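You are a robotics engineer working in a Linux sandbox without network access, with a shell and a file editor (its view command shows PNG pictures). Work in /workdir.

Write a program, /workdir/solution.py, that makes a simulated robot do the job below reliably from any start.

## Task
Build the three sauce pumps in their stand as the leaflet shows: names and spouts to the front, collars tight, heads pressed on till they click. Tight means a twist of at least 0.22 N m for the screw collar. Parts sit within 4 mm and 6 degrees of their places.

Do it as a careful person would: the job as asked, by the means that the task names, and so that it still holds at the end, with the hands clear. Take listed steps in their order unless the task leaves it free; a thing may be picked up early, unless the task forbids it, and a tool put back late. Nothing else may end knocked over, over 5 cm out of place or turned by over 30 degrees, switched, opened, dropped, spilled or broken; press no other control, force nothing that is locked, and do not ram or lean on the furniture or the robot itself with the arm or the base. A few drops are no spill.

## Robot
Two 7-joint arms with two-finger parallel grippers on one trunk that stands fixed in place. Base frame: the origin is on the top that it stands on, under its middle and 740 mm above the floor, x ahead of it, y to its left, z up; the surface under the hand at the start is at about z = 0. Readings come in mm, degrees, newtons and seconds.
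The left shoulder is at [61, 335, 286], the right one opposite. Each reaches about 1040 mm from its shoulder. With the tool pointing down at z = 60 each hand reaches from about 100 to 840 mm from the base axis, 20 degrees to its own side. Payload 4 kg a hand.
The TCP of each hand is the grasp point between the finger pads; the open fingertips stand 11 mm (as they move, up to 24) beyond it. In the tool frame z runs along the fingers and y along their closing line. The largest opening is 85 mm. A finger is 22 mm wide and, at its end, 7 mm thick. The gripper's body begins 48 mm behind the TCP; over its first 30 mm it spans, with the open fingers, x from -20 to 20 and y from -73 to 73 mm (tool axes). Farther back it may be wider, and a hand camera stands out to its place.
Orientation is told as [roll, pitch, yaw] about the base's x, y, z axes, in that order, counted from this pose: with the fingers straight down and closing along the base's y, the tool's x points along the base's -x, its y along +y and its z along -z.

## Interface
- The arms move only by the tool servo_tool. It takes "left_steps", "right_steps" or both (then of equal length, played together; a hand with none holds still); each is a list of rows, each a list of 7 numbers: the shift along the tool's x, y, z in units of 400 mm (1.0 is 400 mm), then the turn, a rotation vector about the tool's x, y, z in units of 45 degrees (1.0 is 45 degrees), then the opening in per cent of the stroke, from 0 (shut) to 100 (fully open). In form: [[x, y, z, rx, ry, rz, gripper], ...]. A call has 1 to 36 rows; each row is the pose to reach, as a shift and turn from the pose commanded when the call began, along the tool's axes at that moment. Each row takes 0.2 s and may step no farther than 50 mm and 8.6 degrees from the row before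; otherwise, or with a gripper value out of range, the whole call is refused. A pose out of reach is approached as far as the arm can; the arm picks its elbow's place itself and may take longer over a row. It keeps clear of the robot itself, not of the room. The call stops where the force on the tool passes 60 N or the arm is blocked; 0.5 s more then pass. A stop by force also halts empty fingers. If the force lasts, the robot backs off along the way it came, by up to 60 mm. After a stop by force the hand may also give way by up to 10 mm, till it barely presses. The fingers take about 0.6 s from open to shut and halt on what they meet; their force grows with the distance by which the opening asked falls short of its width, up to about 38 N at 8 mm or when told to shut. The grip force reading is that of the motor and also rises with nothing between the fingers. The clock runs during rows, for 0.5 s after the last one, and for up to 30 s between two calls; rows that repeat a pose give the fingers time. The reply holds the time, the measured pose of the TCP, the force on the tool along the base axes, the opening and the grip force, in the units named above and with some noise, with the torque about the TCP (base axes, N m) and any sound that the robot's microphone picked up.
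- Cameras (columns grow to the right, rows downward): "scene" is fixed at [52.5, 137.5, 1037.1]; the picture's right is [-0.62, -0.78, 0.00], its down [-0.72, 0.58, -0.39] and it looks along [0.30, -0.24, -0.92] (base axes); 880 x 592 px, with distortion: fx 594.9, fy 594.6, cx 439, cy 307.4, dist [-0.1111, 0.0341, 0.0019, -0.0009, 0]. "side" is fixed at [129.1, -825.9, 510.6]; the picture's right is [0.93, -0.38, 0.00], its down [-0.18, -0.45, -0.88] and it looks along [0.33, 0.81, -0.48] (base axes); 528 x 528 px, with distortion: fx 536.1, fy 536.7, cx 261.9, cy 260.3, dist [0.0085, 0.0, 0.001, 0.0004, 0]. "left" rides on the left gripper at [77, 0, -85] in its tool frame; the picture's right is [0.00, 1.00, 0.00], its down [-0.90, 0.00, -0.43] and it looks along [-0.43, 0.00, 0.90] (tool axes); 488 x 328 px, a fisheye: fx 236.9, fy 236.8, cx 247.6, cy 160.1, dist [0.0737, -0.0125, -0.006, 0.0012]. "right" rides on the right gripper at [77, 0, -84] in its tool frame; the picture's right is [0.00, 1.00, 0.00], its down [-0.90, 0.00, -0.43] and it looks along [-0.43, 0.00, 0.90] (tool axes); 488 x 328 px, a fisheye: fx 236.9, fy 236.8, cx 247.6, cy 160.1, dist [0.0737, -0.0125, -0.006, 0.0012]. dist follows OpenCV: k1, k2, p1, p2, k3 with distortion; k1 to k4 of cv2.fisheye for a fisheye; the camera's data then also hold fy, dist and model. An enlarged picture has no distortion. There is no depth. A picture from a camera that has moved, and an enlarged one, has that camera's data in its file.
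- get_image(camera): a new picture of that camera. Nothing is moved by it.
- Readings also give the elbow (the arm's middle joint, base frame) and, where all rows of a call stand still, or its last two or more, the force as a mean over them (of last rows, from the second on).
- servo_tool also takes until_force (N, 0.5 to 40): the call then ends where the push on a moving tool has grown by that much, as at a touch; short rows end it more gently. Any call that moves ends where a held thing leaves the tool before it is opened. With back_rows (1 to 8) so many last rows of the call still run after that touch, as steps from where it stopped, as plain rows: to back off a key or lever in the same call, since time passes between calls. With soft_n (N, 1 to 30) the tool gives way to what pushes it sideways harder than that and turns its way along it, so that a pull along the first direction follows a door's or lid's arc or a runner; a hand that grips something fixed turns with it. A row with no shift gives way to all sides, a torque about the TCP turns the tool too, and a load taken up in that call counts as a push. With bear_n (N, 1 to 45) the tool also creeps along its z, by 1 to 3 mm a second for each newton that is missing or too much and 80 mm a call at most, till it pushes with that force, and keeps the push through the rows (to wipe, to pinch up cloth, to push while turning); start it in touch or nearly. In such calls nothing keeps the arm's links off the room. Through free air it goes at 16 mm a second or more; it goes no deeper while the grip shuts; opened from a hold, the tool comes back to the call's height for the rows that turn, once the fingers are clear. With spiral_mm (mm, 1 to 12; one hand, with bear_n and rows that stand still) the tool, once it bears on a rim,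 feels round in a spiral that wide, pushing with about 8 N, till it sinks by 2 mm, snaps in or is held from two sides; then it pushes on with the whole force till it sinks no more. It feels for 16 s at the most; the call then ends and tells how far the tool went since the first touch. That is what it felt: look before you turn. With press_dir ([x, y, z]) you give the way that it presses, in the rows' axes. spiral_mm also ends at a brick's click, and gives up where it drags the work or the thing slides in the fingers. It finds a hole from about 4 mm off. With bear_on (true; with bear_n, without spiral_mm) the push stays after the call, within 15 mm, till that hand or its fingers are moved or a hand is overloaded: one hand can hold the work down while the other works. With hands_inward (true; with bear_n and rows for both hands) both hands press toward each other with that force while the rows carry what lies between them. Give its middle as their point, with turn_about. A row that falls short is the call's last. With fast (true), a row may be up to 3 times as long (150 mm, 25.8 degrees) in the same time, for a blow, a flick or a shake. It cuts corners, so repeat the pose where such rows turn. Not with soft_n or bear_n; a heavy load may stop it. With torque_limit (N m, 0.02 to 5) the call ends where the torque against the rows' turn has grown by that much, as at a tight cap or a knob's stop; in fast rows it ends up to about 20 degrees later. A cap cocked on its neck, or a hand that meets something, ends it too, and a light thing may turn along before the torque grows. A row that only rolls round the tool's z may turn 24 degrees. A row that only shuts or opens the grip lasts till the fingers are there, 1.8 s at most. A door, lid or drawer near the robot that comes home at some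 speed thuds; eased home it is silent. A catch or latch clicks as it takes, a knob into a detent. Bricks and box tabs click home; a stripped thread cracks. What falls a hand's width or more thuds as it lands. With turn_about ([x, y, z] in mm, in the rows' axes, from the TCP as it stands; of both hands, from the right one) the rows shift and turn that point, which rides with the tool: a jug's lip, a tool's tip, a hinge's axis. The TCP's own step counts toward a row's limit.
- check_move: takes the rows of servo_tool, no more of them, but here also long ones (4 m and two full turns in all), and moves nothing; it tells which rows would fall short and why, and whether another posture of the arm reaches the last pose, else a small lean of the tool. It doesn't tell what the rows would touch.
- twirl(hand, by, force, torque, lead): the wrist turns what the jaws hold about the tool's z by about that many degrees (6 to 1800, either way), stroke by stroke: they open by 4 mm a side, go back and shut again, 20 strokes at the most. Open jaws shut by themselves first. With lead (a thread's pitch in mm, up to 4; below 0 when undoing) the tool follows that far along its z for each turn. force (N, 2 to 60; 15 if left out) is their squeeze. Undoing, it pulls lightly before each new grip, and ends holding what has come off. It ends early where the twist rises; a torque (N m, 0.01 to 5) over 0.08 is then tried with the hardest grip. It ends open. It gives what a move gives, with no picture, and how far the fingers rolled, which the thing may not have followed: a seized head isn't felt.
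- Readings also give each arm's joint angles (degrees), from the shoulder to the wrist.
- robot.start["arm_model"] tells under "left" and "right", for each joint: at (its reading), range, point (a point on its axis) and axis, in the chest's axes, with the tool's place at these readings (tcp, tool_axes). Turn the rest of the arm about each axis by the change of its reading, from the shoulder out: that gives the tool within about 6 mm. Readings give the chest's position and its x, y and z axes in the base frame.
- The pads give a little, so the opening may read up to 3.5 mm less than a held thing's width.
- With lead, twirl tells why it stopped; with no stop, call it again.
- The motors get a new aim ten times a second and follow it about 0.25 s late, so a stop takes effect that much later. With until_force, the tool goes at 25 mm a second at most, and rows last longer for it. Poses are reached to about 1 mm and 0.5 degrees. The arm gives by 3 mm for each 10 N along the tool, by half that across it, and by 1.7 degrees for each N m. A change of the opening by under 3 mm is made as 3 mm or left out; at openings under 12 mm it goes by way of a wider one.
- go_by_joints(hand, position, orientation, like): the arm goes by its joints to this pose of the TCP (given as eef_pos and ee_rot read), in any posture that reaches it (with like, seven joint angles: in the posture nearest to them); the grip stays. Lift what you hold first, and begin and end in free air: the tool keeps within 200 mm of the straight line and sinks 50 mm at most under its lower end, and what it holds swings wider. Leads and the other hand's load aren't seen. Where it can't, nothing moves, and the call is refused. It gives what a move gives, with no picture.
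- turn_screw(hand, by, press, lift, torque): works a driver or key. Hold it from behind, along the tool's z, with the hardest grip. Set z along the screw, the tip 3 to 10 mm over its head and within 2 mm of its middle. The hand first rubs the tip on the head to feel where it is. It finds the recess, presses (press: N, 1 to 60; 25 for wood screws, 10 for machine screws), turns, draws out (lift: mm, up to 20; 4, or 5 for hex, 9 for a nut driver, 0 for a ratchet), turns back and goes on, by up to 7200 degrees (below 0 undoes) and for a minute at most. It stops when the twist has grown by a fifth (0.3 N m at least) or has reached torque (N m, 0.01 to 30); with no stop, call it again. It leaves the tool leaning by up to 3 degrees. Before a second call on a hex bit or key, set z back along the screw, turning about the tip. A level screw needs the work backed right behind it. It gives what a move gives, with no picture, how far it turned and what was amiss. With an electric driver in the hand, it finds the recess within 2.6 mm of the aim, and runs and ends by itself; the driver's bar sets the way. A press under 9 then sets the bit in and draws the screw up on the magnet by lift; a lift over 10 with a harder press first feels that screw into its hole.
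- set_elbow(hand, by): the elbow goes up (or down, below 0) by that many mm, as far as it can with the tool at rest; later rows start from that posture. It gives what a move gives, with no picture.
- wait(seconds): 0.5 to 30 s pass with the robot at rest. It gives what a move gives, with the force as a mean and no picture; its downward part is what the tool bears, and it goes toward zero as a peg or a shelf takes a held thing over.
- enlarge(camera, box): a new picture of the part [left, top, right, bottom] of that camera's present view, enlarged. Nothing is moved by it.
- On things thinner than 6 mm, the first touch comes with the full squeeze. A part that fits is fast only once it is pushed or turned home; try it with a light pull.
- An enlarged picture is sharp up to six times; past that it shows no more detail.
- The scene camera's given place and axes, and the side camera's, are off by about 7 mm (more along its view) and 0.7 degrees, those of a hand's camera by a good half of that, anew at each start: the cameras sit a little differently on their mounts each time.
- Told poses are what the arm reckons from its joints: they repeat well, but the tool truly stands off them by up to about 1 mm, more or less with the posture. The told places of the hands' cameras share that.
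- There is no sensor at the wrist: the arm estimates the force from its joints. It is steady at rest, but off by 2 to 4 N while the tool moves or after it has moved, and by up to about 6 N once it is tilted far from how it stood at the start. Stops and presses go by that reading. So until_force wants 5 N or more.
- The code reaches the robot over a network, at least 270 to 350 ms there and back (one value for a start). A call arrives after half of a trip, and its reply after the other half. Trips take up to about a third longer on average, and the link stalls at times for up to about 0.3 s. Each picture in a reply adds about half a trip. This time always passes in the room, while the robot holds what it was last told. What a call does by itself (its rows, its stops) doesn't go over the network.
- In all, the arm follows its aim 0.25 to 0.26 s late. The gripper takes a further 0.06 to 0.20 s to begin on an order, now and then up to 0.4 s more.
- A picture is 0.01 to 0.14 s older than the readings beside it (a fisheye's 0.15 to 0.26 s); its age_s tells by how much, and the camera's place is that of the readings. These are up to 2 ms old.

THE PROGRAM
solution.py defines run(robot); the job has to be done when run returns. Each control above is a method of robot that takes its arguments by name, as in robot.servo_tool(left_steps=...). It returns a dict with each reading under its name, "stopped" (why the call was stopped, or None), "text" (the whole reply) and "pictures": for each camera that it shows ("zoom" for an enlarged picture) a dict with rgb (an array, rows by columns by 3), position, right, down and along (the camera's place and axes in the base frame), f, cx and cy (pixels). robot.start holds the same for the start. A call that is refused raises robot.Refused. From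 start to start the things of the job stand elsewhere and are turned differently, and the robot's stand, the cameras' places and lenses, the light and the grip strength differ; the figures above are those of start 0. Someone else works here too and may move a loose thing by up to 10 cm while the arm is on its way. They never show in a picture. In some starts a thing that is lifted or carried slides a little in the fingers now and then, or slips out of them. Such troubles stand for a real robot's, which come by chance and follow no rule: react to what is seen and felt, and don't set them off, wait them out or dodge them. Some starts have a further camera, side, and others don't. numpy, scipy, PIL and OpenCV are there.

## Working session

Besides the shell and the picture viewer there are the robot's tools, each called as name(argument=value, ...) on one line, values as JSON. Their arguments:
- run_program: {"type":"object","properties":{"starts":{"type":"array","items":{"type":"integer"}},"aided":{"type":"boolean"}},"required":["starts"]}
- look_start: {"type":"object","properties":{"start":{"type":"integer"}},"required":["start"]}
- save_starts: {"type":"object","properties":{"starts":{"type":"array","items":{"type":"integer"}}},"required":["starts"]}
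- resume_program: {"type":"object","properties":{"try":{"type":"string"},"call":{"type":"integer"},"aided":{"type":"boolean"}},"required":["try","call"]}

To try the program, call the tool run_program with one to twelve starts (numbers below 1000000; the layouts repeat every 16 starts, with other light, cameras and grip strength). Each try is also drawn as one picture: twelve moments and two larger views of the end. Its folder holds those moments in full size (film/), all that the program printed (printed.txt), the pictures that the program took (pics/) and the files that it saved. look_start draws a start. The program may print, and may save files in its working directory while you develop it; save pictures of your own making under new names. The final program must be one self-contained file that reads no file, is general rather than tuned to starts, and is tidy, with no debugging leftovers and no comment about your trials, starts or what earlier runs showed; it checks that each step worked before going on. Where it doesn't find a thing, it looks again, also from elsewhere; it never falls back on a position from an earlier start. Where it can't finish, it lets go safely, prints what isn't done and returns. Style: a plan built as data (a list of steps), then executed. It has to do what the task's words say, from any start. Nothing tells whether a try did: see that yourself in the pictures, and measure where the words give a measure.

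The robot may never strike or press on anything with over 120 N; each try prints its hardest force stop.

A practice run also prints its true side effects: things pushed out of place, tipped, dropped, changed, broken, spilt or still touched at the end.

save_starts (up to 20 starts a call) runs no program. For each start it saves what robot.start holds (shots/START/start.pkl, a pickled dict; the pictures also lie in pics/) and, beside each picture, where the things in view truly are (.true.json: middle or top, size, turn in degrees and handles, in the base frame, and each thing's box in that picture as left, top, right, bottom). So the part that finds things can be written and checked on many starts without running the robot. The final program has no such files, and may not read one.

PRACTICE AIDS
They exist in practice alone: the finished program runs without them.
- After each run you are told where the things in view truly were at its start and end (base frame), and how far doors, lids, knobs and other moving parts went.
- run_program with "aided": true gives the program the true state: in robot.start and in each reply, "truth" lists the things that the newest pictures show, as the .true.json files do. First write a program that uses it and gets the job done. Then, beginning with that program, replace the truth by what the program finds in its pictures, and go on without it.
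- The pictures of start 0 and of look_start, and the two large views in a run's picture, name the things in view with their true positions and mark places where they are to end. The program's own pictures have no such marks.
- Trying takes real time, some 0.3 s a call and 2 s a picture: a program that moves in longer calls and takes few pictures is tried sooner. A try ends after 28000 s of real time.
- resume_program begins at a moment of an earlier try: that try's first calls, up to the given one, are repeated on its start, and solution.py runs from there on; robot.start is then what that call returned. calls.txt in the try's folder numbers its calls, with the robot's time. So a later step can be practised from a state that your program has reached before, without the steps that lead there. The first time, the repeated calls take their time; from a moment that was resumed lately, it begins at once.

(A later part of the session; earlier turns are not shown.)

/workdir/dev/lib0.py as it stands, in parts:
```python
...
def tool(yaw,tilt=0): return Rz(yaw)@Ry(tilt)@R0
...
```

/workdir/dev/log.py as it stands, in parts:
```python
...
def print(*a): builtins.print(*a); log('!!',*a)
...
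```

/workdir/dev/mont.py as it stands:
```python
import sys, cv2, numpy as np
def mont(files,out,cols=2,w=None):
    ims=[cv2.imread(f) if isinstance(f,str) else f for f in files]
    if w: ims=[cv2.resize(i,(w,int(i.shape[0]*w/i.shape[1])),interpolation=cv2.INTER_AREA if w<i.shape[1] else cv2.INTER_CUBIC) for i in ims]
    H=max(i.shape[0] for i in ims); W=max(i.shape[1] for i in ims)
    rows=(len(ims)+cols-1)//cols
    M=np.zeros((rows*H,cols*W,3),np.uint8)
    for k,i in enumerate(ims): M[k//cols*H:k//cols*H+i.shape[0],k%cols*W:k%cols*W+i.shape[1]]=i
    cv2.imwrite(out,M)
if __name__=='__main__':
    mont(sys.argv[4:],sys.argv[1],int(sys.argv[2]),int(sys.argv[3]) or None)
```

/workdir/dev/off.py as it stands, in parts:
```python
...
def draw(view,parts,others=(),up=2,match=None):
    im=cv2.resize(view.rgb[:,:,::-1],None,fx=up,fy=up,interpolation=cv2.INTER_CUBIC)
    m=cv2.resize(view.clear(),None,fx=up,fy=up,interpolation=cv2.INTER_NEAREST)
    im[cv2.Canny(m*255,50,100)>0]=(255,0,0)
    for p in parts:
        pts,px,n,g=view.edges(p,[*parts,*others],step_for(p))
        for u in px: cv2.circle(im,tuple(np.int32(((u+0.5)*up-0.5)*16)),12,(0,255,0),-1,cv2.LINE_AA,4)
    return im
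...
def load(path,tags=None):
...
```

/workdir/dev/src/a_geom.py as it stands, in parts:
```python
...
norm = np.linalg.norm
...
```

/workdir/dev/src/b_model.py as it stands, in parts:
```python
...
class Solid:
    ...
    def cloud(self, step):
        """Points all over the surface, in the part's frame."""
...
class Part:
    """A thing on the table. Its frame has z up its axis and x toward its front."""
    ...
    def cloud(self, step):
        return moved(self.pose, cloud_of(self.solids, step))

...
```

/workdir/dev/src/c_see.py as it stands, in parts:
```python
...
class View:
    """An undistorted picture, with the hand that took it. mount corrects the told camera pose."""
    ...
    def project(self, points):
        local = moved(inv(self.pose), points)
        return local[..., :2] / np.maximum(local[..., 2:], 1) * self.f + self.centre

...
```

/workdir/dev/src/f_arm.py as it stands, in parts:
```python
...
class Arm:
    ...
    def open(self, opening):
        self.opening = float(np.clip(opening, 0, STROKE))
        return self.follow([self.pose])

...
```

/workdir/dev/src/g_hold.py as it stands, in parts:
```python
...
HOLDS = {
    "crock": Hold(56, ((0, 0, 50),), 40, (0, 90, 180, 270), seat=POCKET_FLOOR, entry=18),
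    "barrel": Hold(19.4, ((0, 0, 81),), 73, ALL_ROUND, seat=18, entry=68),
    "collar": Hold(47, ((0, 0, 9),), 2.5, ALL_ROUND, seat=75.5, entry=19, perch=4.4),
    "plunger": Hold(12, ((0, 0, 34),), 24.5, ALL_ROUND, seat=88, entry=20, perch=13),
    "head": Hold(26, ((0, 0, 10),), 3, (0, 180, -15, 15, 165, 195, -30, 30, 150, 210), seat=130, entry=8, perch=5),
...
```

```bash
cd /workdir && f(){ grep -v -e picture -e 'joints allow' -e 'arm can: row 1' $1; }; f runs/013_start2/log.txt | sed -n '/STEP chili plunger/,$p' | grep -v '^   #' | grep -v -e 'refit pick' | cut -c1-170 | head -48;  f runs/013_start2/log.txt | sed -n '/STEP mustard plunger/,/STEP chili head/p' | grep -e press -e lower -e push | sed -e 's/servo//' -e 's/ q \[.*\]//' | cut -c1-140
```

```text
==== STEP chili plunger real 950
  transfer ('right', 'lean 0 turn 0')
  -> 0.3021739541397963
  inhand pick [-4.   0.  -0.1 -0.   6.9  0. ] 0.43 plunger [ 432.9 -267.1    5. ] yaw 98.3 lean 0.4 sc 0.73 | true-est [ 0.2 -0.1  0.1] dyaw 89 tilt 0 z [5.0, 55.0]
  inhand mend_grasp [ 0.2 -0.   1.1 -0.  -0.4 -0. ] 0.43 plunger [430.3 -61.7 129. ] yaw -148.3 lean 0.4 sc 0.73 | true-est [ 0.6 -0.1  0.1] dyaw 89 tilt 0 z [129.0, 179.
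  refit set_in 1 True barrel [479.5 -31.7  18.1] yaw -79.8 lean 0.0 sc 0.62 | true-est [-0.5  0.7 -0.1] dyaw 67 tilt 0 z [18.0, 108.0]
  -> 20.765325095722176
  -> (np.float64(0.9653250957221644), False)
  -> 0.06364791498324962
  -> (np.float64(0.06364791498324962), False)
  refit check 2 True plunger [482.1 -30.4  88. ] yaw -160.6 lean 0.8 sc 0.63 | true-est [-0.9 -0.3  0.2] dyaw 102 tilt 1 z [88.0, 139.0]
  misfit [2.9 0.  0.8]
==== STEP mustard plunger real 1057
  transfer ('right', 'lean 0 turn 150')
  -> -0.39782604586019943
  inhand pick [ 0.1 -0.1  0.  -0.2 -0.3  0. ] 0.40 plunger [ 367.2 -275.7    5. ] yaw 95.1 lean 0.4 sc 0.66 | true-est [0.6 0.6 0.1] dyaw 92 tilt 1 z [5.0, 55.0]
  inhand mend_grasp [-0.7  0.4  0.1  0.5  0.9  0. ] 0.56 plunger [ 432.  -150.9  128.8] yaw 61.8 lean 0.2 sc 0.66 | true-est [ 0.1 -0.2  0.3] dyaw 92 tilt 0 z [129.0, 179
  refit set_in 1 True barrel [ 483.1 -118.3   17.9] yaw -68.4 lean 0.0 sc 0.62 | true-est [-0.1  0.3  0.1] dyaw -139 tilt 0 z [18.0, 108.0]
  -> 14.200000000000017
  -> (np.float64(0.09999999999999432), False)
  -> 0.16364791498324394
  -> (np.float64(-0.036352085016744695), False)
  refit check 2 True plunger [ 484.1 -118.    88. ] yaw 58.8 lean 0.4 sc 0.71 | true-est [0.  0.1 0.2] dyaw 95 tilt 1 z [88.0, 139.0]
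  misfit [1.1 0.  0.4]
==== STEP steak head real 1145
  transfer ('left', 'lean 0 turn -30')
  -> 0.1912287450431016
  inhand pick [-0.8  0.5  1.8  2.6  4.4 -0. ] 0.51 head [ 335.1 -143.9   -0. ] yaw 162.9 lean 0.2 sc 0.62 | true-est [-1.2  1.8  0.4] dyaw 0 tilt 0 z [0.0, 21.0]
  inhand mend_grasp [-0.8  0.4  2.5  2.5  4.3  0. ] 0.51 head [424.5  86.1 157.2] yaw -177.8 lean 0.1 sc 0.62 | true-est [-1.5  0.9  0.4] dyaw 1 tilt 0 z [157.0, 178.0]
  refit set_in 1 True plunger [478.5  57.8  88. ] yaw -174.2 lean 1.0 sc 0.68 | true-est [-1.1 -0.7  1.2] dyaw 71 tilt 4 z [88.0, 139.0]
  -> 6.900000000000006
  -> (np.float64(0.30000000000001137), True)
  refit check 2 True head [476.6  56.8 130. ] yaw -178.0 lean 0.2 sc 0.64 | true-est [-0.6  1.1  0.5] dyaw -0 tilt 0 z [130.0, 152.0]
  misfit [1.4 0.  0.3]
==== STEP chili head real 1228
  transfer ('left', 'lean 12 turn 30')
  -> 0.5288494014017999
  inhand pick [ 1.2  0.7 -0.9  3.  -5.2  0. ] 0.59 head [ 411.7 -207.3   -0. ] yaw 173.0 lean 0.0 sc 0.63 | true-est [0.2 0.3 0.5] dyaw -1 tilt 0 z [0.0, 21.0]
  inhand mend_grasp [ 1.4  0.8 -1.9  2.7 -4.6 -0. ] 0.55 head [431.9 -61.2 145.4] yaw -178.3 lean 0.3 sc 0.63 | true-est [ 0.  -0.1  0. ] dyaw -1 tilt 0 z [145.0, 166.0]
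  refit set_in 1 True plunger [481.3 -31.1  88. ] yaw -162.4 lean 0.8 sc 0.63 | true-est [-0.   0.3  0.2] dyaw 103 tilt 1 z [88.0, 139.0]
  -> 6.359917187814887
  -> (np.float64(3.159917187814898), False)
  -> 4.063647914983278
  -> (np.float64(-0.23635208501673333), True)
  refit check 2 True head [480.8 -31.3 130. ] yaw -178.5 lean 0.3 sc 0.66 | true-est [-0.8  0.9  0.6] dyaw -0 tilt 0 z [130.0, 152.0]
  misfit [0.3 0.  0.5]
==== STEP mustard head real 1368
  transfer None
   #455 r pick/lower  7 {'until_force': 7} t 989 [ 367.6 -275.7   53.6] [  -0.3   -0.2 -114.9] F [-0.3 -2.2 -0.5] w 30.4 
   #467 r set_in/lower  9 {'until_force': 7} t 1005 [ 483.1 -118.4  150.8] [   0.     0.1 -147.8] F [ 0.9 -0.9  0.9] w 12.1 stopped in row 6
   #468 r set_in/press  1  t 1006 [ 483.1 -118.4  150.8] [   0.     0.1 -147.8] F [ 0.1 -1.4  4.4] w 12.1 
   #469 r set_in/press  1  t 1007 [ 483.  -118.5  150.7] [   0.     0.3 -147.8] F [-0.5 -1.1  9.4] w 12.1 
   #470 r set_in/press  1  t 1008 [ 483.1 -118.2  149.9] [   0.1    0.4 -147.8] F [-0.3 -1.6 11.8] w 12.1 
   #471 r set_in/press  1  t 1009 [ 483.  -118.3  147.3] [   0.1    0.4 -147.8] F [ 0.6 -1.6 12.1] w 12.1 
   #472 r set_in/press  1  t 1010 [ 482.8 -118.4  145.7] [   0.1    0.5 -147.8] F [ 1.5 -1.3 12.6] w 12.1 
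   #473 r set_in/press  1  t 1012 [ 483.  -118.5  142.7] [   0.1    0.3 -147.8] F [-1.9 -1.9 13.5] w 12.1 
   #474 r set_in/press  1  t 1013 [ 483.1 -118.6  140.7] [   0.1    0.5 -147.8] F [-0.9 -2.4 12.9] w 12.1 
   #475 r set_in/press  1  t 1014 [ 483.  -118.8  137.5] [   0.1    0.7 -147.8] F [ 0.4 -1.2 12.8] w 12.1 
   #476 r set_in/press  1  t 1015 [ 483.1 -118.5  136.7] [   0.2    0.6 -147.8] F [-0.1 -2.4 15.1] w 12.1 
   #477 r set_in/press  1  t 1016 [ 483.1 -118.5  136.7] [   0.2    0.7 -147.8] F [-0.2 -2.1 19.5] w 12.1 
   #478 r set_in/press  2  t 1017 [ 483.3 -118.5  136.7] [   0.     0.4 -147.8] F [0.4 0.  3.1] w 12.1 
   #480 r push  3  t 1020 [ 482.  -118.5  193. ] [   0.     0.2 -148.3] F [ 0.3 -1.3  0.3] w 21.4 
   #481 r push  1  t 1022 [ 482.  -118.4  192.5] [   0.     0.1 -148.3] F [ 0.4 -1.2  0.3] w 0.0 
   #482 r push/align  1 {'until_force': 8} t 1023 [ 483.6 -118.2  188.4] [   0.     0.1 -148.3] F [-0.4 -0.5  0. ] w 0.0 
   #483 r push/align  1 {'until_force': 8} t 1024 [ 483.4 -117.5  185. ] [   0.     0.2 -147.7] F [ 0.6 -1.5  0.4] w 0.0 
   #484 r push/align  1 {'until_force': 8} t 1025 [ 482.9 -118.8  183.1] [   0.2   -0.3 -148.3] F [ 1.5 -1.8 -0.1] w 0.0 
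   #485 r push/align  1 {'until_force': 8} t 1026 [ 483.2 -118.4  180.8] [   0.     0.2 -148.3] F [ 0.3 -0.9  0.4] w 0.0 
   #486 r push/lower  8 {'until_force': 7} t 1029 [ 483.6 -118.2  162.1] [  -0.2    0.2 -147.9] F [-0.4 -3.6  5. ] w 0.0 
   #487 r push/press  1  t 1030 [ 483.8 -117.9  161.9] [  -0.2    0.4 -147.9] F [-0.5 -3.1  9.8] w 0.0 
   #488 r push/press  1  t 1031 [ 483.8 -118.   161.9] [  -0.1    0.5 -147.9] F [-0.8 -2.7 13.1] w 0.0 
   #489 r push/press  1  t 1032 [ 484.  -118.   161.9] [  -0.1    0.6 -147.9] F [-1.5 -3.1 16.7] w 0.0 
   #490 r push/press  1  t 1033 [ 484.1 -118.1  162. ] [  -0.3    0.2 -147.8] F [-0.1 -1.9  3.8] w 0.0 
   #491 r push  1  t 1034 [ 483.4 -118.   183.5] [  -0.3    0.1 -147.8] F [ 0.3 -1.9 -0.2] w 0.0 
   #508 l pick/lower  6 {'until_force': 7} t 1070 [ 334.6 -143.3   27.2] [ -0.1   0.1 133.3] F [-2.3 -2.4  2. ] w 44.5 
   #517 l set_in/lower  7 {'until_force': 7} t 1084 [478.   57.7 163.9] [ -0.2   0.4 152. ] F [-2.1 -1.7  0.8] w 26.1 stopped in row 7 (left
   #518 l set_in/press  1  t 1086 [477.6  57.4 163.9] [ -0.3   0.1 152. ] F [-1.6 -0.7  3.6] w 26.1 
   #519 l set_in/press  1  t 1087 [478.4  57.6 163.6] [ -0.3   0.3 152. ] F [-1.7 -1.4  8.5] w 26.1 
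   #520 l set_in/press  1  t 1088 [478.3  57.5 163.6] [ -0.4   0.4 152. ] F [-1.8  0.  11.9] w 26.1 
   #521 l set_in/press  1  t 1089 [477.9  58.3 161.7] [ -0.3   0.5 152. ] F [-1.4 -0.7 13.1] w 26.1 
   #522 l set_in/press  1  t 1090 [478.   58.  160.9] [ -0.4   0.6 152. ] F [-2.1 -0.1 16.3] w 26.1 
   #523 l set_in/press  1  t 1091 [477.1  57.7 157.8] [ -0.2   0.6 152. ] F [-1.8 -2.1 15.8] w 26.1 
   #524 l set_in/press  1  t 1092 [477.1  57.5 157.8] [ -0.2   0.6 151.9] F [-2.8 -1.6 19.3] w 26.1 
   #525 l set_in/press  1  t 1093 [477.4  56.9 157.3] [ -0.1   0.7 151.9] F [-3.4 -2.9 23.4] w 26.1 
   #526 l set_in/press  2  t 1094 [476.9  56.7 157.4] [ -0.2   0.  152. ] F [-1.5 -2.7  1.2] w 26.1 
```

```bash
cd /workdir && cat >> dev/off.py <<'EOF'
def load2(run):
    d=pickle.load(open(glob.glob(f'/workdir/runs/{run}/data.pkl')[0],'rb'))
    return d['views']
def mk(v):
    p=dict(v['pic']); p['rgb']=cv2.imdecode(p['rgb'],1)
    w=View(p,v['mount'].copy(),v['tool'],v['width']); w.tool=v['tool']; w.width=v['width']; w.truth=v['truth']; w.tag=v['tag']; w.n=v['n']
    w.kit=[Part(k,T.copy(),0.5,n) for k,n,T in v['kit']]; return w
def raw(w,size=380):
    im=cv2.resize(w.rgb[:,:,::-1],(size,size),interpolation=cv2.INTER_AREA if w.rgb.shape[0]>size else cv2.INTER_CUBIC)
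    cv2.putText(im,'%d %s'%(w.n,w.tag.split('/')[-1]),(3,14),0,0.45,(0,255,255),1); return im
EOF
cat > dev/t11.py <<'EOF'
exec(open('/workdir/dev/off.py').read())
a=[v for v in load2('013_start7') if 'sight_in' in v['tag']][:4]
b=[v for v in load2('013_start2') if 'sight_in' in v['tag']]
ws=[mk(v) for v in a+[b[i] for i in (7,13,15,19,20,21,25,27)]]
print([w.rgb.shape for w in ws])
mont([raw(w) for w in ws],'v/a.png',4)
EOF
python3 dev/t11.py
```

```text
[(488, 488, 3), (488, 488, 3), (488, 488, 3), (488, 488, 3), (488, 488, 3), (488, 488, 3), (488, 488, 3), (488, 488, 3), (488, 488, 3), (488, 488, 3), (488, 488, 3), (488, 488, 3)]
```

View /workdir/v/a.png

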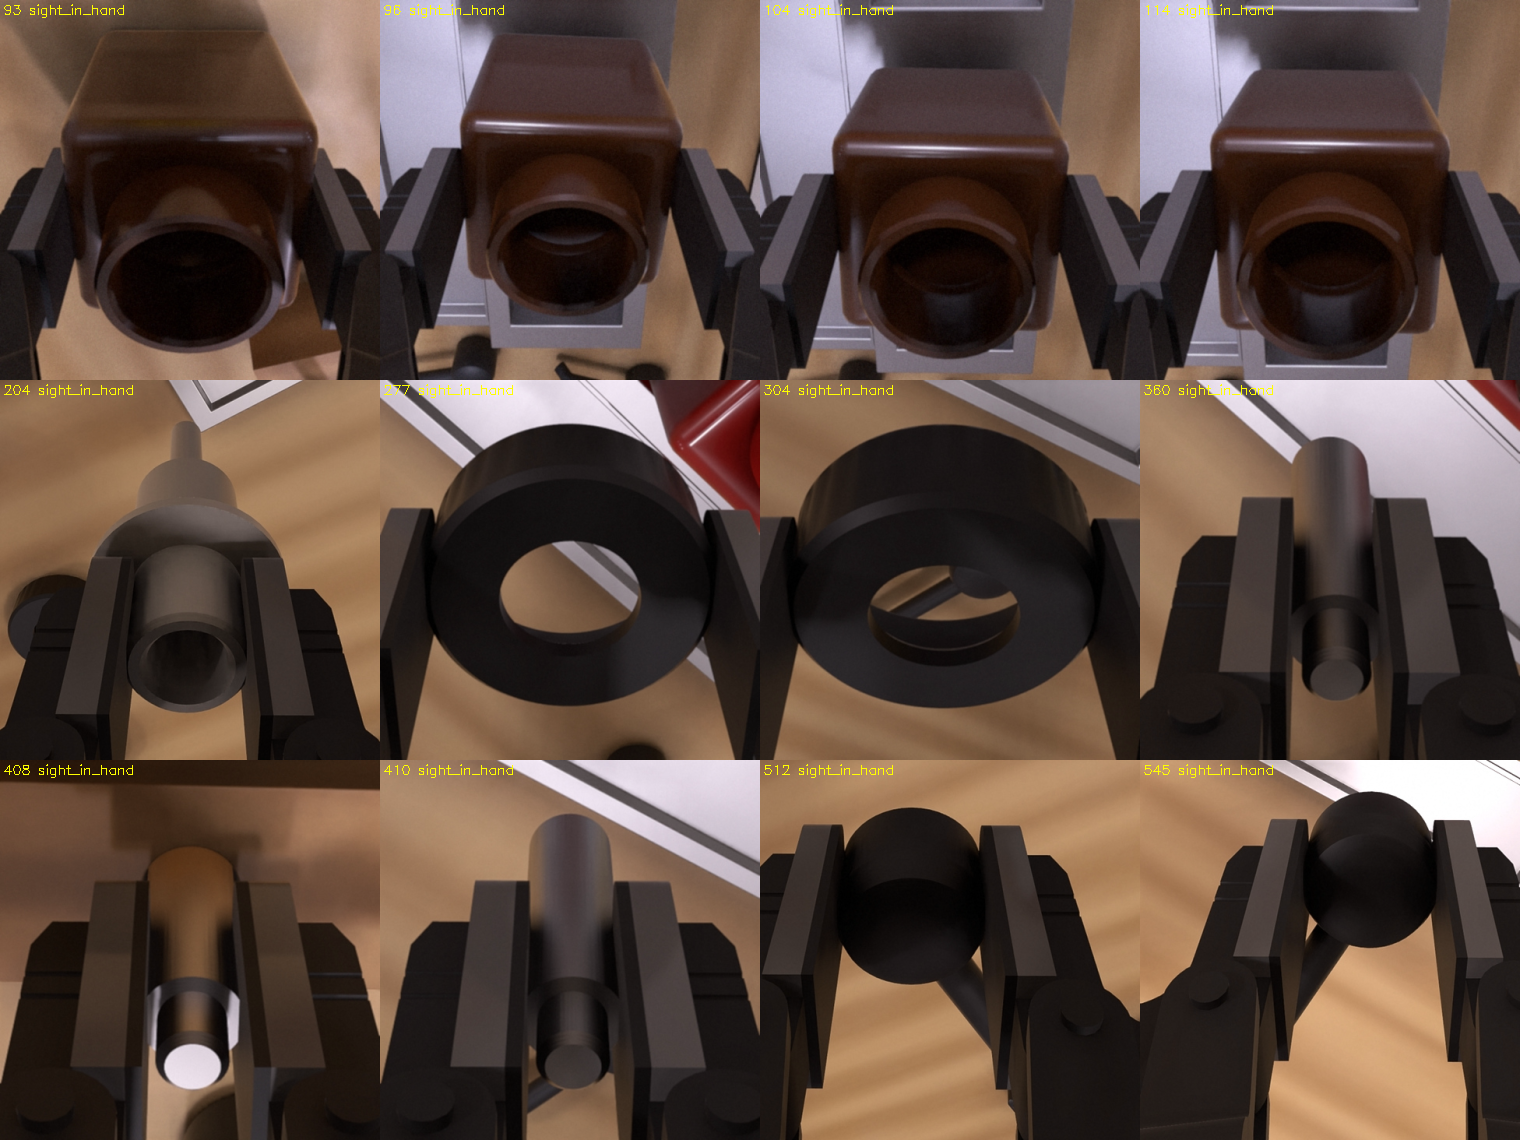

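```bash
cd /workdir && cat > dev/t11.py <<'EOF'
exec(open('/workdir/dev/off.py').read())
def held(w): return min(w.kit,key=lambda p:norm(p.cloud(100).mean(0)-w.tool[:3,3])+1e3*(p.kind not in HOLDS))
al=load2('013_start2')
b=[v for v in al if 'sight_in' in v['tag']]
ims=[]
for i in (3,7,13,21,25,27):
    w=mk(b[i]); w.hand=[]; p=held(w)
    w.rgb=np.uint8(255*(w.rgb/255)**0.6)
    ims.append(draw(w,[p],up=1))
for n in (205,216,217,361,518-3,528):
    v=min(al,key=lambda v:abs(v['n']-n)); w=mk(v)
    p=min([p for p in w.kit if p.kind in HOLDS],key=lambda p:norm(w.project(p.cloud(100)).mean(0)-244)+1e3*(p.kind!={205:'crock',216:'barrel',217:'barrel',361:'barrel',515:'plunger',528:'head'}[n]))
    im=draw(w,[p],w.kit,up=1); cv2.putText(im,'%d %s'%(w.n,w.tag),(3,14),0,0.45,(0,255,255),1); ims.append(im)
mont(ims[:6],'v/a.png',3); mont(ims[6:],'v/b.png',3)
EOF
python3 dev/t11.py
```

```text
(no output)
```

View /workdir/v/a.png

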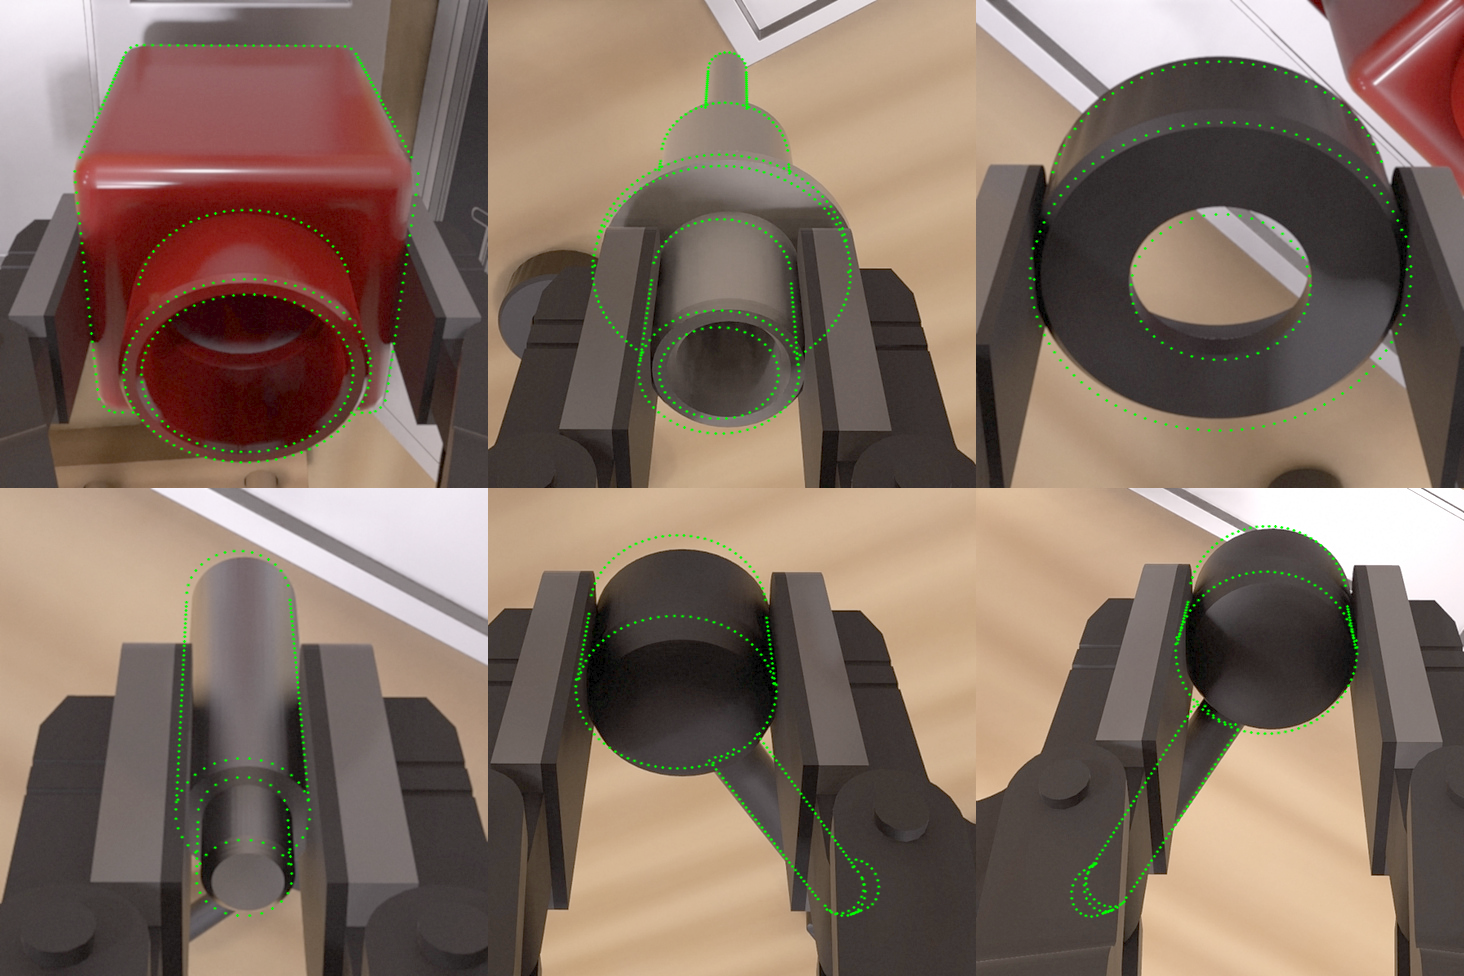

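View /workdir/v/b.png

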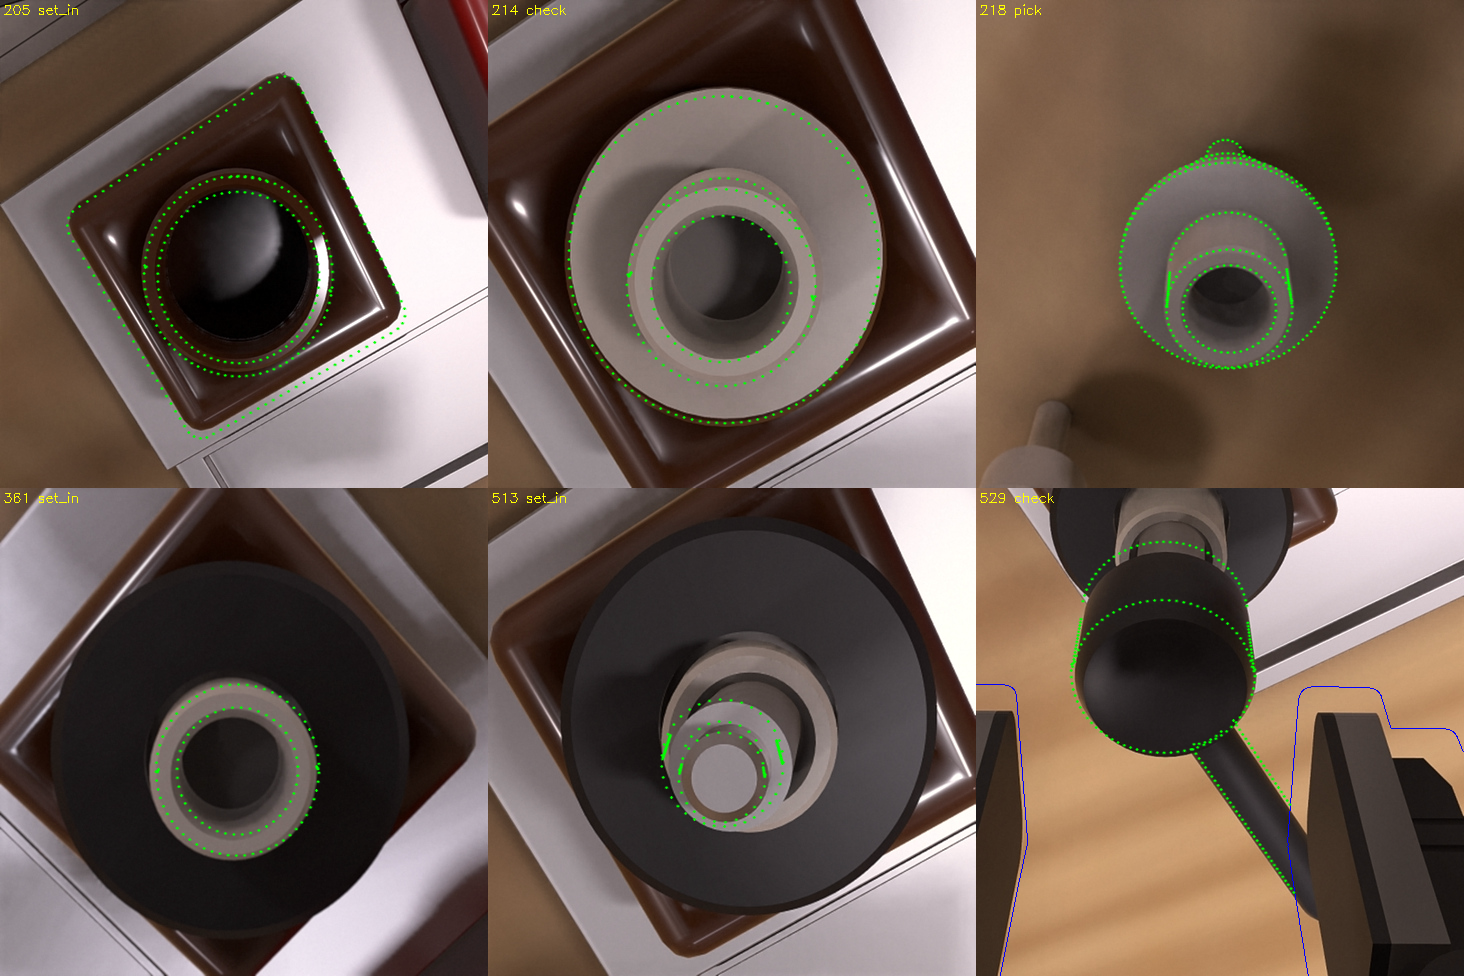

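```bash
cd /workdir && ls dev dev/src runs | head -80 && wc -l dev/src/* && cat dev/src/a_geom.py dev/src/b_model.py
```

```text
dev:
e1.py
e2.py
e3.py
e4.py
e5.py
e6.py
kin.py
lib0.py
log.py
m1.py
m2.py
mk.sh
mont.py
off.py
show.py
src
t1.py
t10.py
t11.py
t2.py
t3.py
t4.py
t5.py
t6.py
t7.py
t8.py
t9.py
t_kin.py

dev/src:
a_geom.py
b_model.py
c_see.py
c_seek.py
c_sfind.py
d_kin.py
e_room.py
f_arm.py
g_hold.py
h_job.py

runs:
002_start7
003_start2
004_start1
005_start2
006_start2
007_start2
008_start2
010_start2
010_start5
011_start21
012_start16
012_start17
012_start19
012_start20
012_start22
012_start23
012_start24
012_start25
012_start28
012_start30
013_start2
013_start7
   66 dev/src/a_geom.py
  171 dev/src/b_model.py
  162 dev/src/c_see.py
   79 dev/src/c_seek.py
   79 dev/src/c_sfind.py
   61 dev/src/d_kin.py
   81 dev/src/e_room.py
  144 dev/src/f_arm.py
   72 dev/src/g_hold.py
  475 dev/src/h_job.py
 1390 total
"""Builds the three sauce pumps in their stand, as the leaflet shows.

The hand cameras survey the table and fit edge models of the parts to what they see. The
job is a list of steps, one for each part; a step looks again at its part and its place,
picks an arm and a grasp, sets the part in and checks the result by touch and by sight.
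Lengths are in mm, angles in degrees, and poses are 4 x 4 matrices in the base frame.
"""
import itertools
from dataclasses import dataclass, replace
from functools import lru_cache

import cv2
import numpy as np
from scipy import fft
from scipy.spatial.transform import Rotation

inv = np.linalg.inv
norm = np.linalg.norm


# ------------------------------------------------------------------------------ geometry

def frame(x=0.0, y=0.0, z=0.0, yaw=0.0, pitch=0.0, roll=0.0):
    (cy, cp, cr), (sy, sp, sr) = (f(np.radians([yaw, pitch, roll])) for f in (np.cos, np.sin))
    return np.array([[cy * cp, cy * sp * sr - sy * cr, cy * sp * cr + sy * sr, x],
                     [sy * cp, sy * sp * sr + cy * cr, sy * sp * cr - cy * sr, y],
                     [-sp, cp * sr, cp * cr, z],
                     [0.0, 0.0, 0.0, 1.0]])


def twist(motion):
    """The pose made of a shift and a rotation vector."""
    pose = frame(*motion[:3])
    pose[:3, :3] = cv2.Rodrigues(np.radians(np.array(motion[3:], float)))[0]
    return pose


def motion_of(pose):
    return np.r_[pose[:3, 3], Rotation.from_matrix(pose[:3, :3]).as_rotvec(degrees=True)]


def moved(pose, points):
    return points @ pose[:3, :3].T + pose[:3, 3]


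def raised(pose, height):
    return frame(z=height) @ pose


def yaw_of(pose):
    return np.degrees(np.arctan2(pose[1, 0], pose[0, 0]))


def lean_of(pose):
    return np.degrees(np.arccos(np.clip(pose[2, 2], -1, 1)))


def wrap(angle):
    return (angle + 180) % 360 - 180


def unit(vectors):
    return vectors / np.maximum(norm(vectors, axis=-1, keepdims=True), 1e-9)


DOWN = frame(pitch=180)


# ---------------------------------------------------------------------------- part models

@dataclass(frozen=True)
class Solid:
    """An upright box with rounded corners, or a cylinder; a hollow one is only a rim at z1."""
    half_x: float
    half_y: float
    z0: float
    z1: float
    corner: float = 0.0
    fillet: float = 0.0
    place: tuple = ()
    hollow: bool = False
    drawn: bool = True

    @lru_cache(None)
    def pose(self):
        return frame(*self.place)

    @lru_cache(None)
    def outline(self, step):
        """Points round the cross-section and their outward normals."""
        core = np.array([self.half_x - self.corner, self.half_y - self.corner, 0])
        points, normals = [], []
        for quarter in range(4):
            axes = frame(yaw=90 * quarter)[:3, :3]
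            out, along = np.abs(axes.T @ core)[:2]
            count, arc = round(2 * along / step), round(1.57 * self.corner / min(step, 1.5))
            for s in (np.arange(count) + 0.5) / max(count, 1):
                points.append(axes @ [out + self.corner, along * (2 * s - 1), 0])
                normals.append(axes[:, 0])
            for s in (np.arange(arc) + 0.5) / max(arc, 1) * np.pi / 2:
                normals.append(axes @ [np.cos(s), np.sin(s), 0])
                points.append(axes @ [out, along, 0] + self.corner * normals[-1])
        return np.array(points), np.array(normals)

    def edges(self, eye, step):
        """Points and tangents of the edges that face an eye, both in the part's frame."""
        eye = moved(inv(self.pose()), eye)
        outline, normals = self.outline(step)
        up = np.sign(self.z1 - self.z0)
        points, tangents = [], []
        for z, sign in ((self.z1, up),) if self.hollow else ((self.z1, up), (self.z0, -up)):
            core = outline - self.fillet * normals + [0, 0, z - sign * self.fillet]
            side, cap = ((eye - core) * normals).sum(1), (eye[2] - core[:, 2]) * sign
            seen = cap > 0 if self.hollow else (side * cap < 0) | ((cap > 0) & (self.fillet < 1.3))
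            side, cap = np.where(side * cap < 0, np.abs([side, cap]), 1.0)
            bulge = unit(cap[:, None] * normals + side[:, None] * [0, 0, sign])
            points.append((core + self.fillet * bulge)[seen])
            tangents.append(np.cross([0, 0, 1], normals[seen]))
        heights = np.arange(self.z0 + self.fillet + 1, self.z1 - self.fillet - 1, step)
        for signs in () if self.hollow else itertools.product((1, -1), (1, -1), (0,)):
            core = np.multiply(signs, [self.half_x - self.corner, self.half_y - self.corner, 0])
            across = unit(np.cross([0, 0, 1], eye - core))
            if across[0] * across[1] * signs[0] * signs[1] > 0:
                points.append(core + self.corner * np.abs(across) * signs + np.outer(heights, [0, 0, 1]))
                tangents.append(np.tile([0.0, 0, 1], (len(heights), 1)))
        return moved(self.pose(), np.vstack(points)), np.vstack(tangents) @ self.pose()[:3, :3].T

    def hides(self, points, eye):
        """Which points, in the part's frame, have this solid between them and the eye."""
        local = inv(self.pose())
        start = moved(local, points) - [0, 0, (self.z0 + self.z1) / 2]
        ray = (eye - points) @ local[:3, :3].T + 1e-9
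        shrink = 0.3 + 0.4 * self.fillet
        half = np.array([self.half_x, self.half_y, (self.z1 - self.z0) / 2]) - shrink
        radius = np.hypot(self.half_x - self.corner, self.half_y - self.corner) + self.corner - shrink
        one, two = (-half - start) / ray, (half - start) / ray
        length = (ray[:, :2] ** 2).sum(1)
        middle = -(start[:, :2] * ray[:, :2]).sum(1) / length
        chord = np.sqrt(np.maximum(middle ** 2 - ((start[:, :2] ** 2).sum(1) - radius ** 2) / length, 0))
        enter = np.maximum(np.minimum(one, two).max(1), middle - chord)
        leave = np.minimum(np.maximum(one, two).min(1), middle + chord)
        return np.maximum(enter, 0) < np.minimum(leave, 1)

    @lru_cache(None)
    def cloud(self, step):
        """Points all over the surface, in the part's frame."""
        spread = lambda low, high: np.linspace(low, high, int((high - low) / step) + 2)
        xs, ys = spread(-self.half_x, self.half_x), spread(-self.half_y, self.half_y)
        grid = np.stack(np.meshgrid(xs, ys, spread(self.z0, self.z1), indexing="ij"), -1)
        shell = np.ones(grid.shape[:3], bool)
        shell[1:-1, 1:-1, 1:-1] = False
        points = grid[shell]
        core = np.array([self.half_x, self.half_y]) - self.corner
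        inner = np.clip(points[:, :2], -core, core)
        outer = points[:, :2] - inner
        points[:, :2] = inner + unit(outer) * np.minimum(norm(outer, axis=1), self.corner)[:, None]
        return moved(self.pose(), points)


def rod(radius, z0, z1, **options):
    return Solid(radius, radius, z0, z1, radius, **options)


def gripper(width):
    """The hand, in the tool frame, with its fingers this far apart."""
    tip = fingertip(width)
    solids = [Solid(36, 44, -150, -72, 25), Solid(14, 14, -100, -70, place=(77, 0)),
              Solid(25, 16, -125, -92, place=(55, 0)), rod(48, -320, -150),
              Solid(25, 30, -190, -145, place=(65, 0)), Solid(20, 40, -80, -48)]
    for sign in (1, -1):
        span = lambda half_x, y0, y1, z0, z1: Solid(half_x, (y1 - y0) / 2, z0, z1,
                                                    place=(0, sign * (y0 + y1) / 2))
        solids += [span(11, width / 2, width / 2 + 7, tip - 8, tip),
                   span(11, width / 2, width / 2 + 14, tip - 38, tip - 8),
                   span(17, width / 2 + 2, width / 2 + 30, tip - 58, tip - 38),
                   span(20, 10, 64 + width / 9, -85, tip - 58)]
    return tuple(solids)


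def fingertip(width):
    """How far the fingertips stand beyond the TCP."""
    return np.sqrt(57.5 ** 2 - (width / 2 - 5.5) ** 2) - 33


PITCH = 88.0
POCKET_X, POCKET_FLOOR = -26.3, 8.0
RECESS_X, RECESS_FLOOR = 39.3, 8.0

SHAPES = {
    "stand": (Solid(39.5, 135, 0, 26, place=(-26.5, 0)), Solid(26.5, 135, 0, 13, place=(39.5, 0)),
              Solid(20.5, 126.5, RECESS_FLOOR, 13, place=(RECESS_X, 0), hollow=True),
              *(Solid(29.3, 29.3, POCKET_FLOOR, 26, place=(POCKET_X, y), hollow=True)
                for y in (-PITCH, 0, PITCH))),
    "crock": (Solid(28, 28, 0, 62, 4, 4), rod(18.75, 60, 78, fillet=0.5), rod(16, 60, 78, hollow=True)),
    "barrel": (rod(4, 0, 33), rod(11, 38, 59), rod(14.75, 63, 68, drawn=False), rod(18, 68, 71),
               rod(9.7, 71, 90), rod(7.2, 70, 90, hollow=True)),
    "collar": (rod(23.6, 0, 16.8, fillet=0.7), rod(11.1, 14, 16.8, hollow=True), rod(20.3, 14, 0, hollow=True)),
    "plunger": (rod(6, 0, 41), rod(4, 41, 49.7)),
    "head": (rod(13, 0, 19.3, fillet=1.2), rod(3.75, 13, 52, place=(0, 0, 14.5, 0, 92)),
             rod(3.75, 0, 10, place=(52, 0, 12.5, 0, 127))),
    "pan": (Solid(19, 125, 0, 18, 3), Solid(17.8, 123.8, 2, 18, 2, hollow=True)),
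    "plunger rack": (Solid(16, 95, 0, 18),),
    "barrel rack": (Solid(23, 95, 0, 74), *(rod(16, 0, 74, place=(0, y), hollow=True) for y in (-66, 0, 66))),
    "leaflet": (Solid(148.5, 210, -2, 0, place=(-73, 0, 130.5, 0, 60.5)),
                Solid(125.5, 202, -2, 0, place=(-66.6, 0, 119.2, 0, 60.5), hollow=True)),
}
SHAPES["full rack"] = SHAPES["plunger rack"] + tuple(
    rod(radius, z0, z1, place=(0, y)) for y in (-66, 0, 66) for radius, z0, z1 in ((6, 18, 47), (4, 47, 55)))
SYMMETRY = {"stand": 360, "crock": 90, "barrel": 0, "collar": 0, "plunger": 0, "head": 360, "pan": 180,
            "plunger rack": 180, "full rack": 180, "barrel rack": 180}


@dataclass(eq=False)
class Part:
    """A thing on the table. Its frame has z up its axis and x toward its front."""
    kind: str
    pose: np.ndarray
    score: float = 0.0
    name: str = ""

    @property
    def solids(self):
        return SHAPES[self.kind]

    def cloud(self, step):
        return moved(self.pose, cloud_of(self.solids, step))

    def share_in(self, other):
        """The share of this part's surface that lies within another part."""
        points = moved(inv(other.pose), self.cloud(6))
        return np.any([solid.hides(points, points + 0.01) for solid in other.solids if not solid.hollow],
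                      axis=0).mean()


@lru_cache(64)
def cloud_of(solids, step):
    return np.vstack([solid.cloud(step) for solid in solids if not solid.hollow])
```

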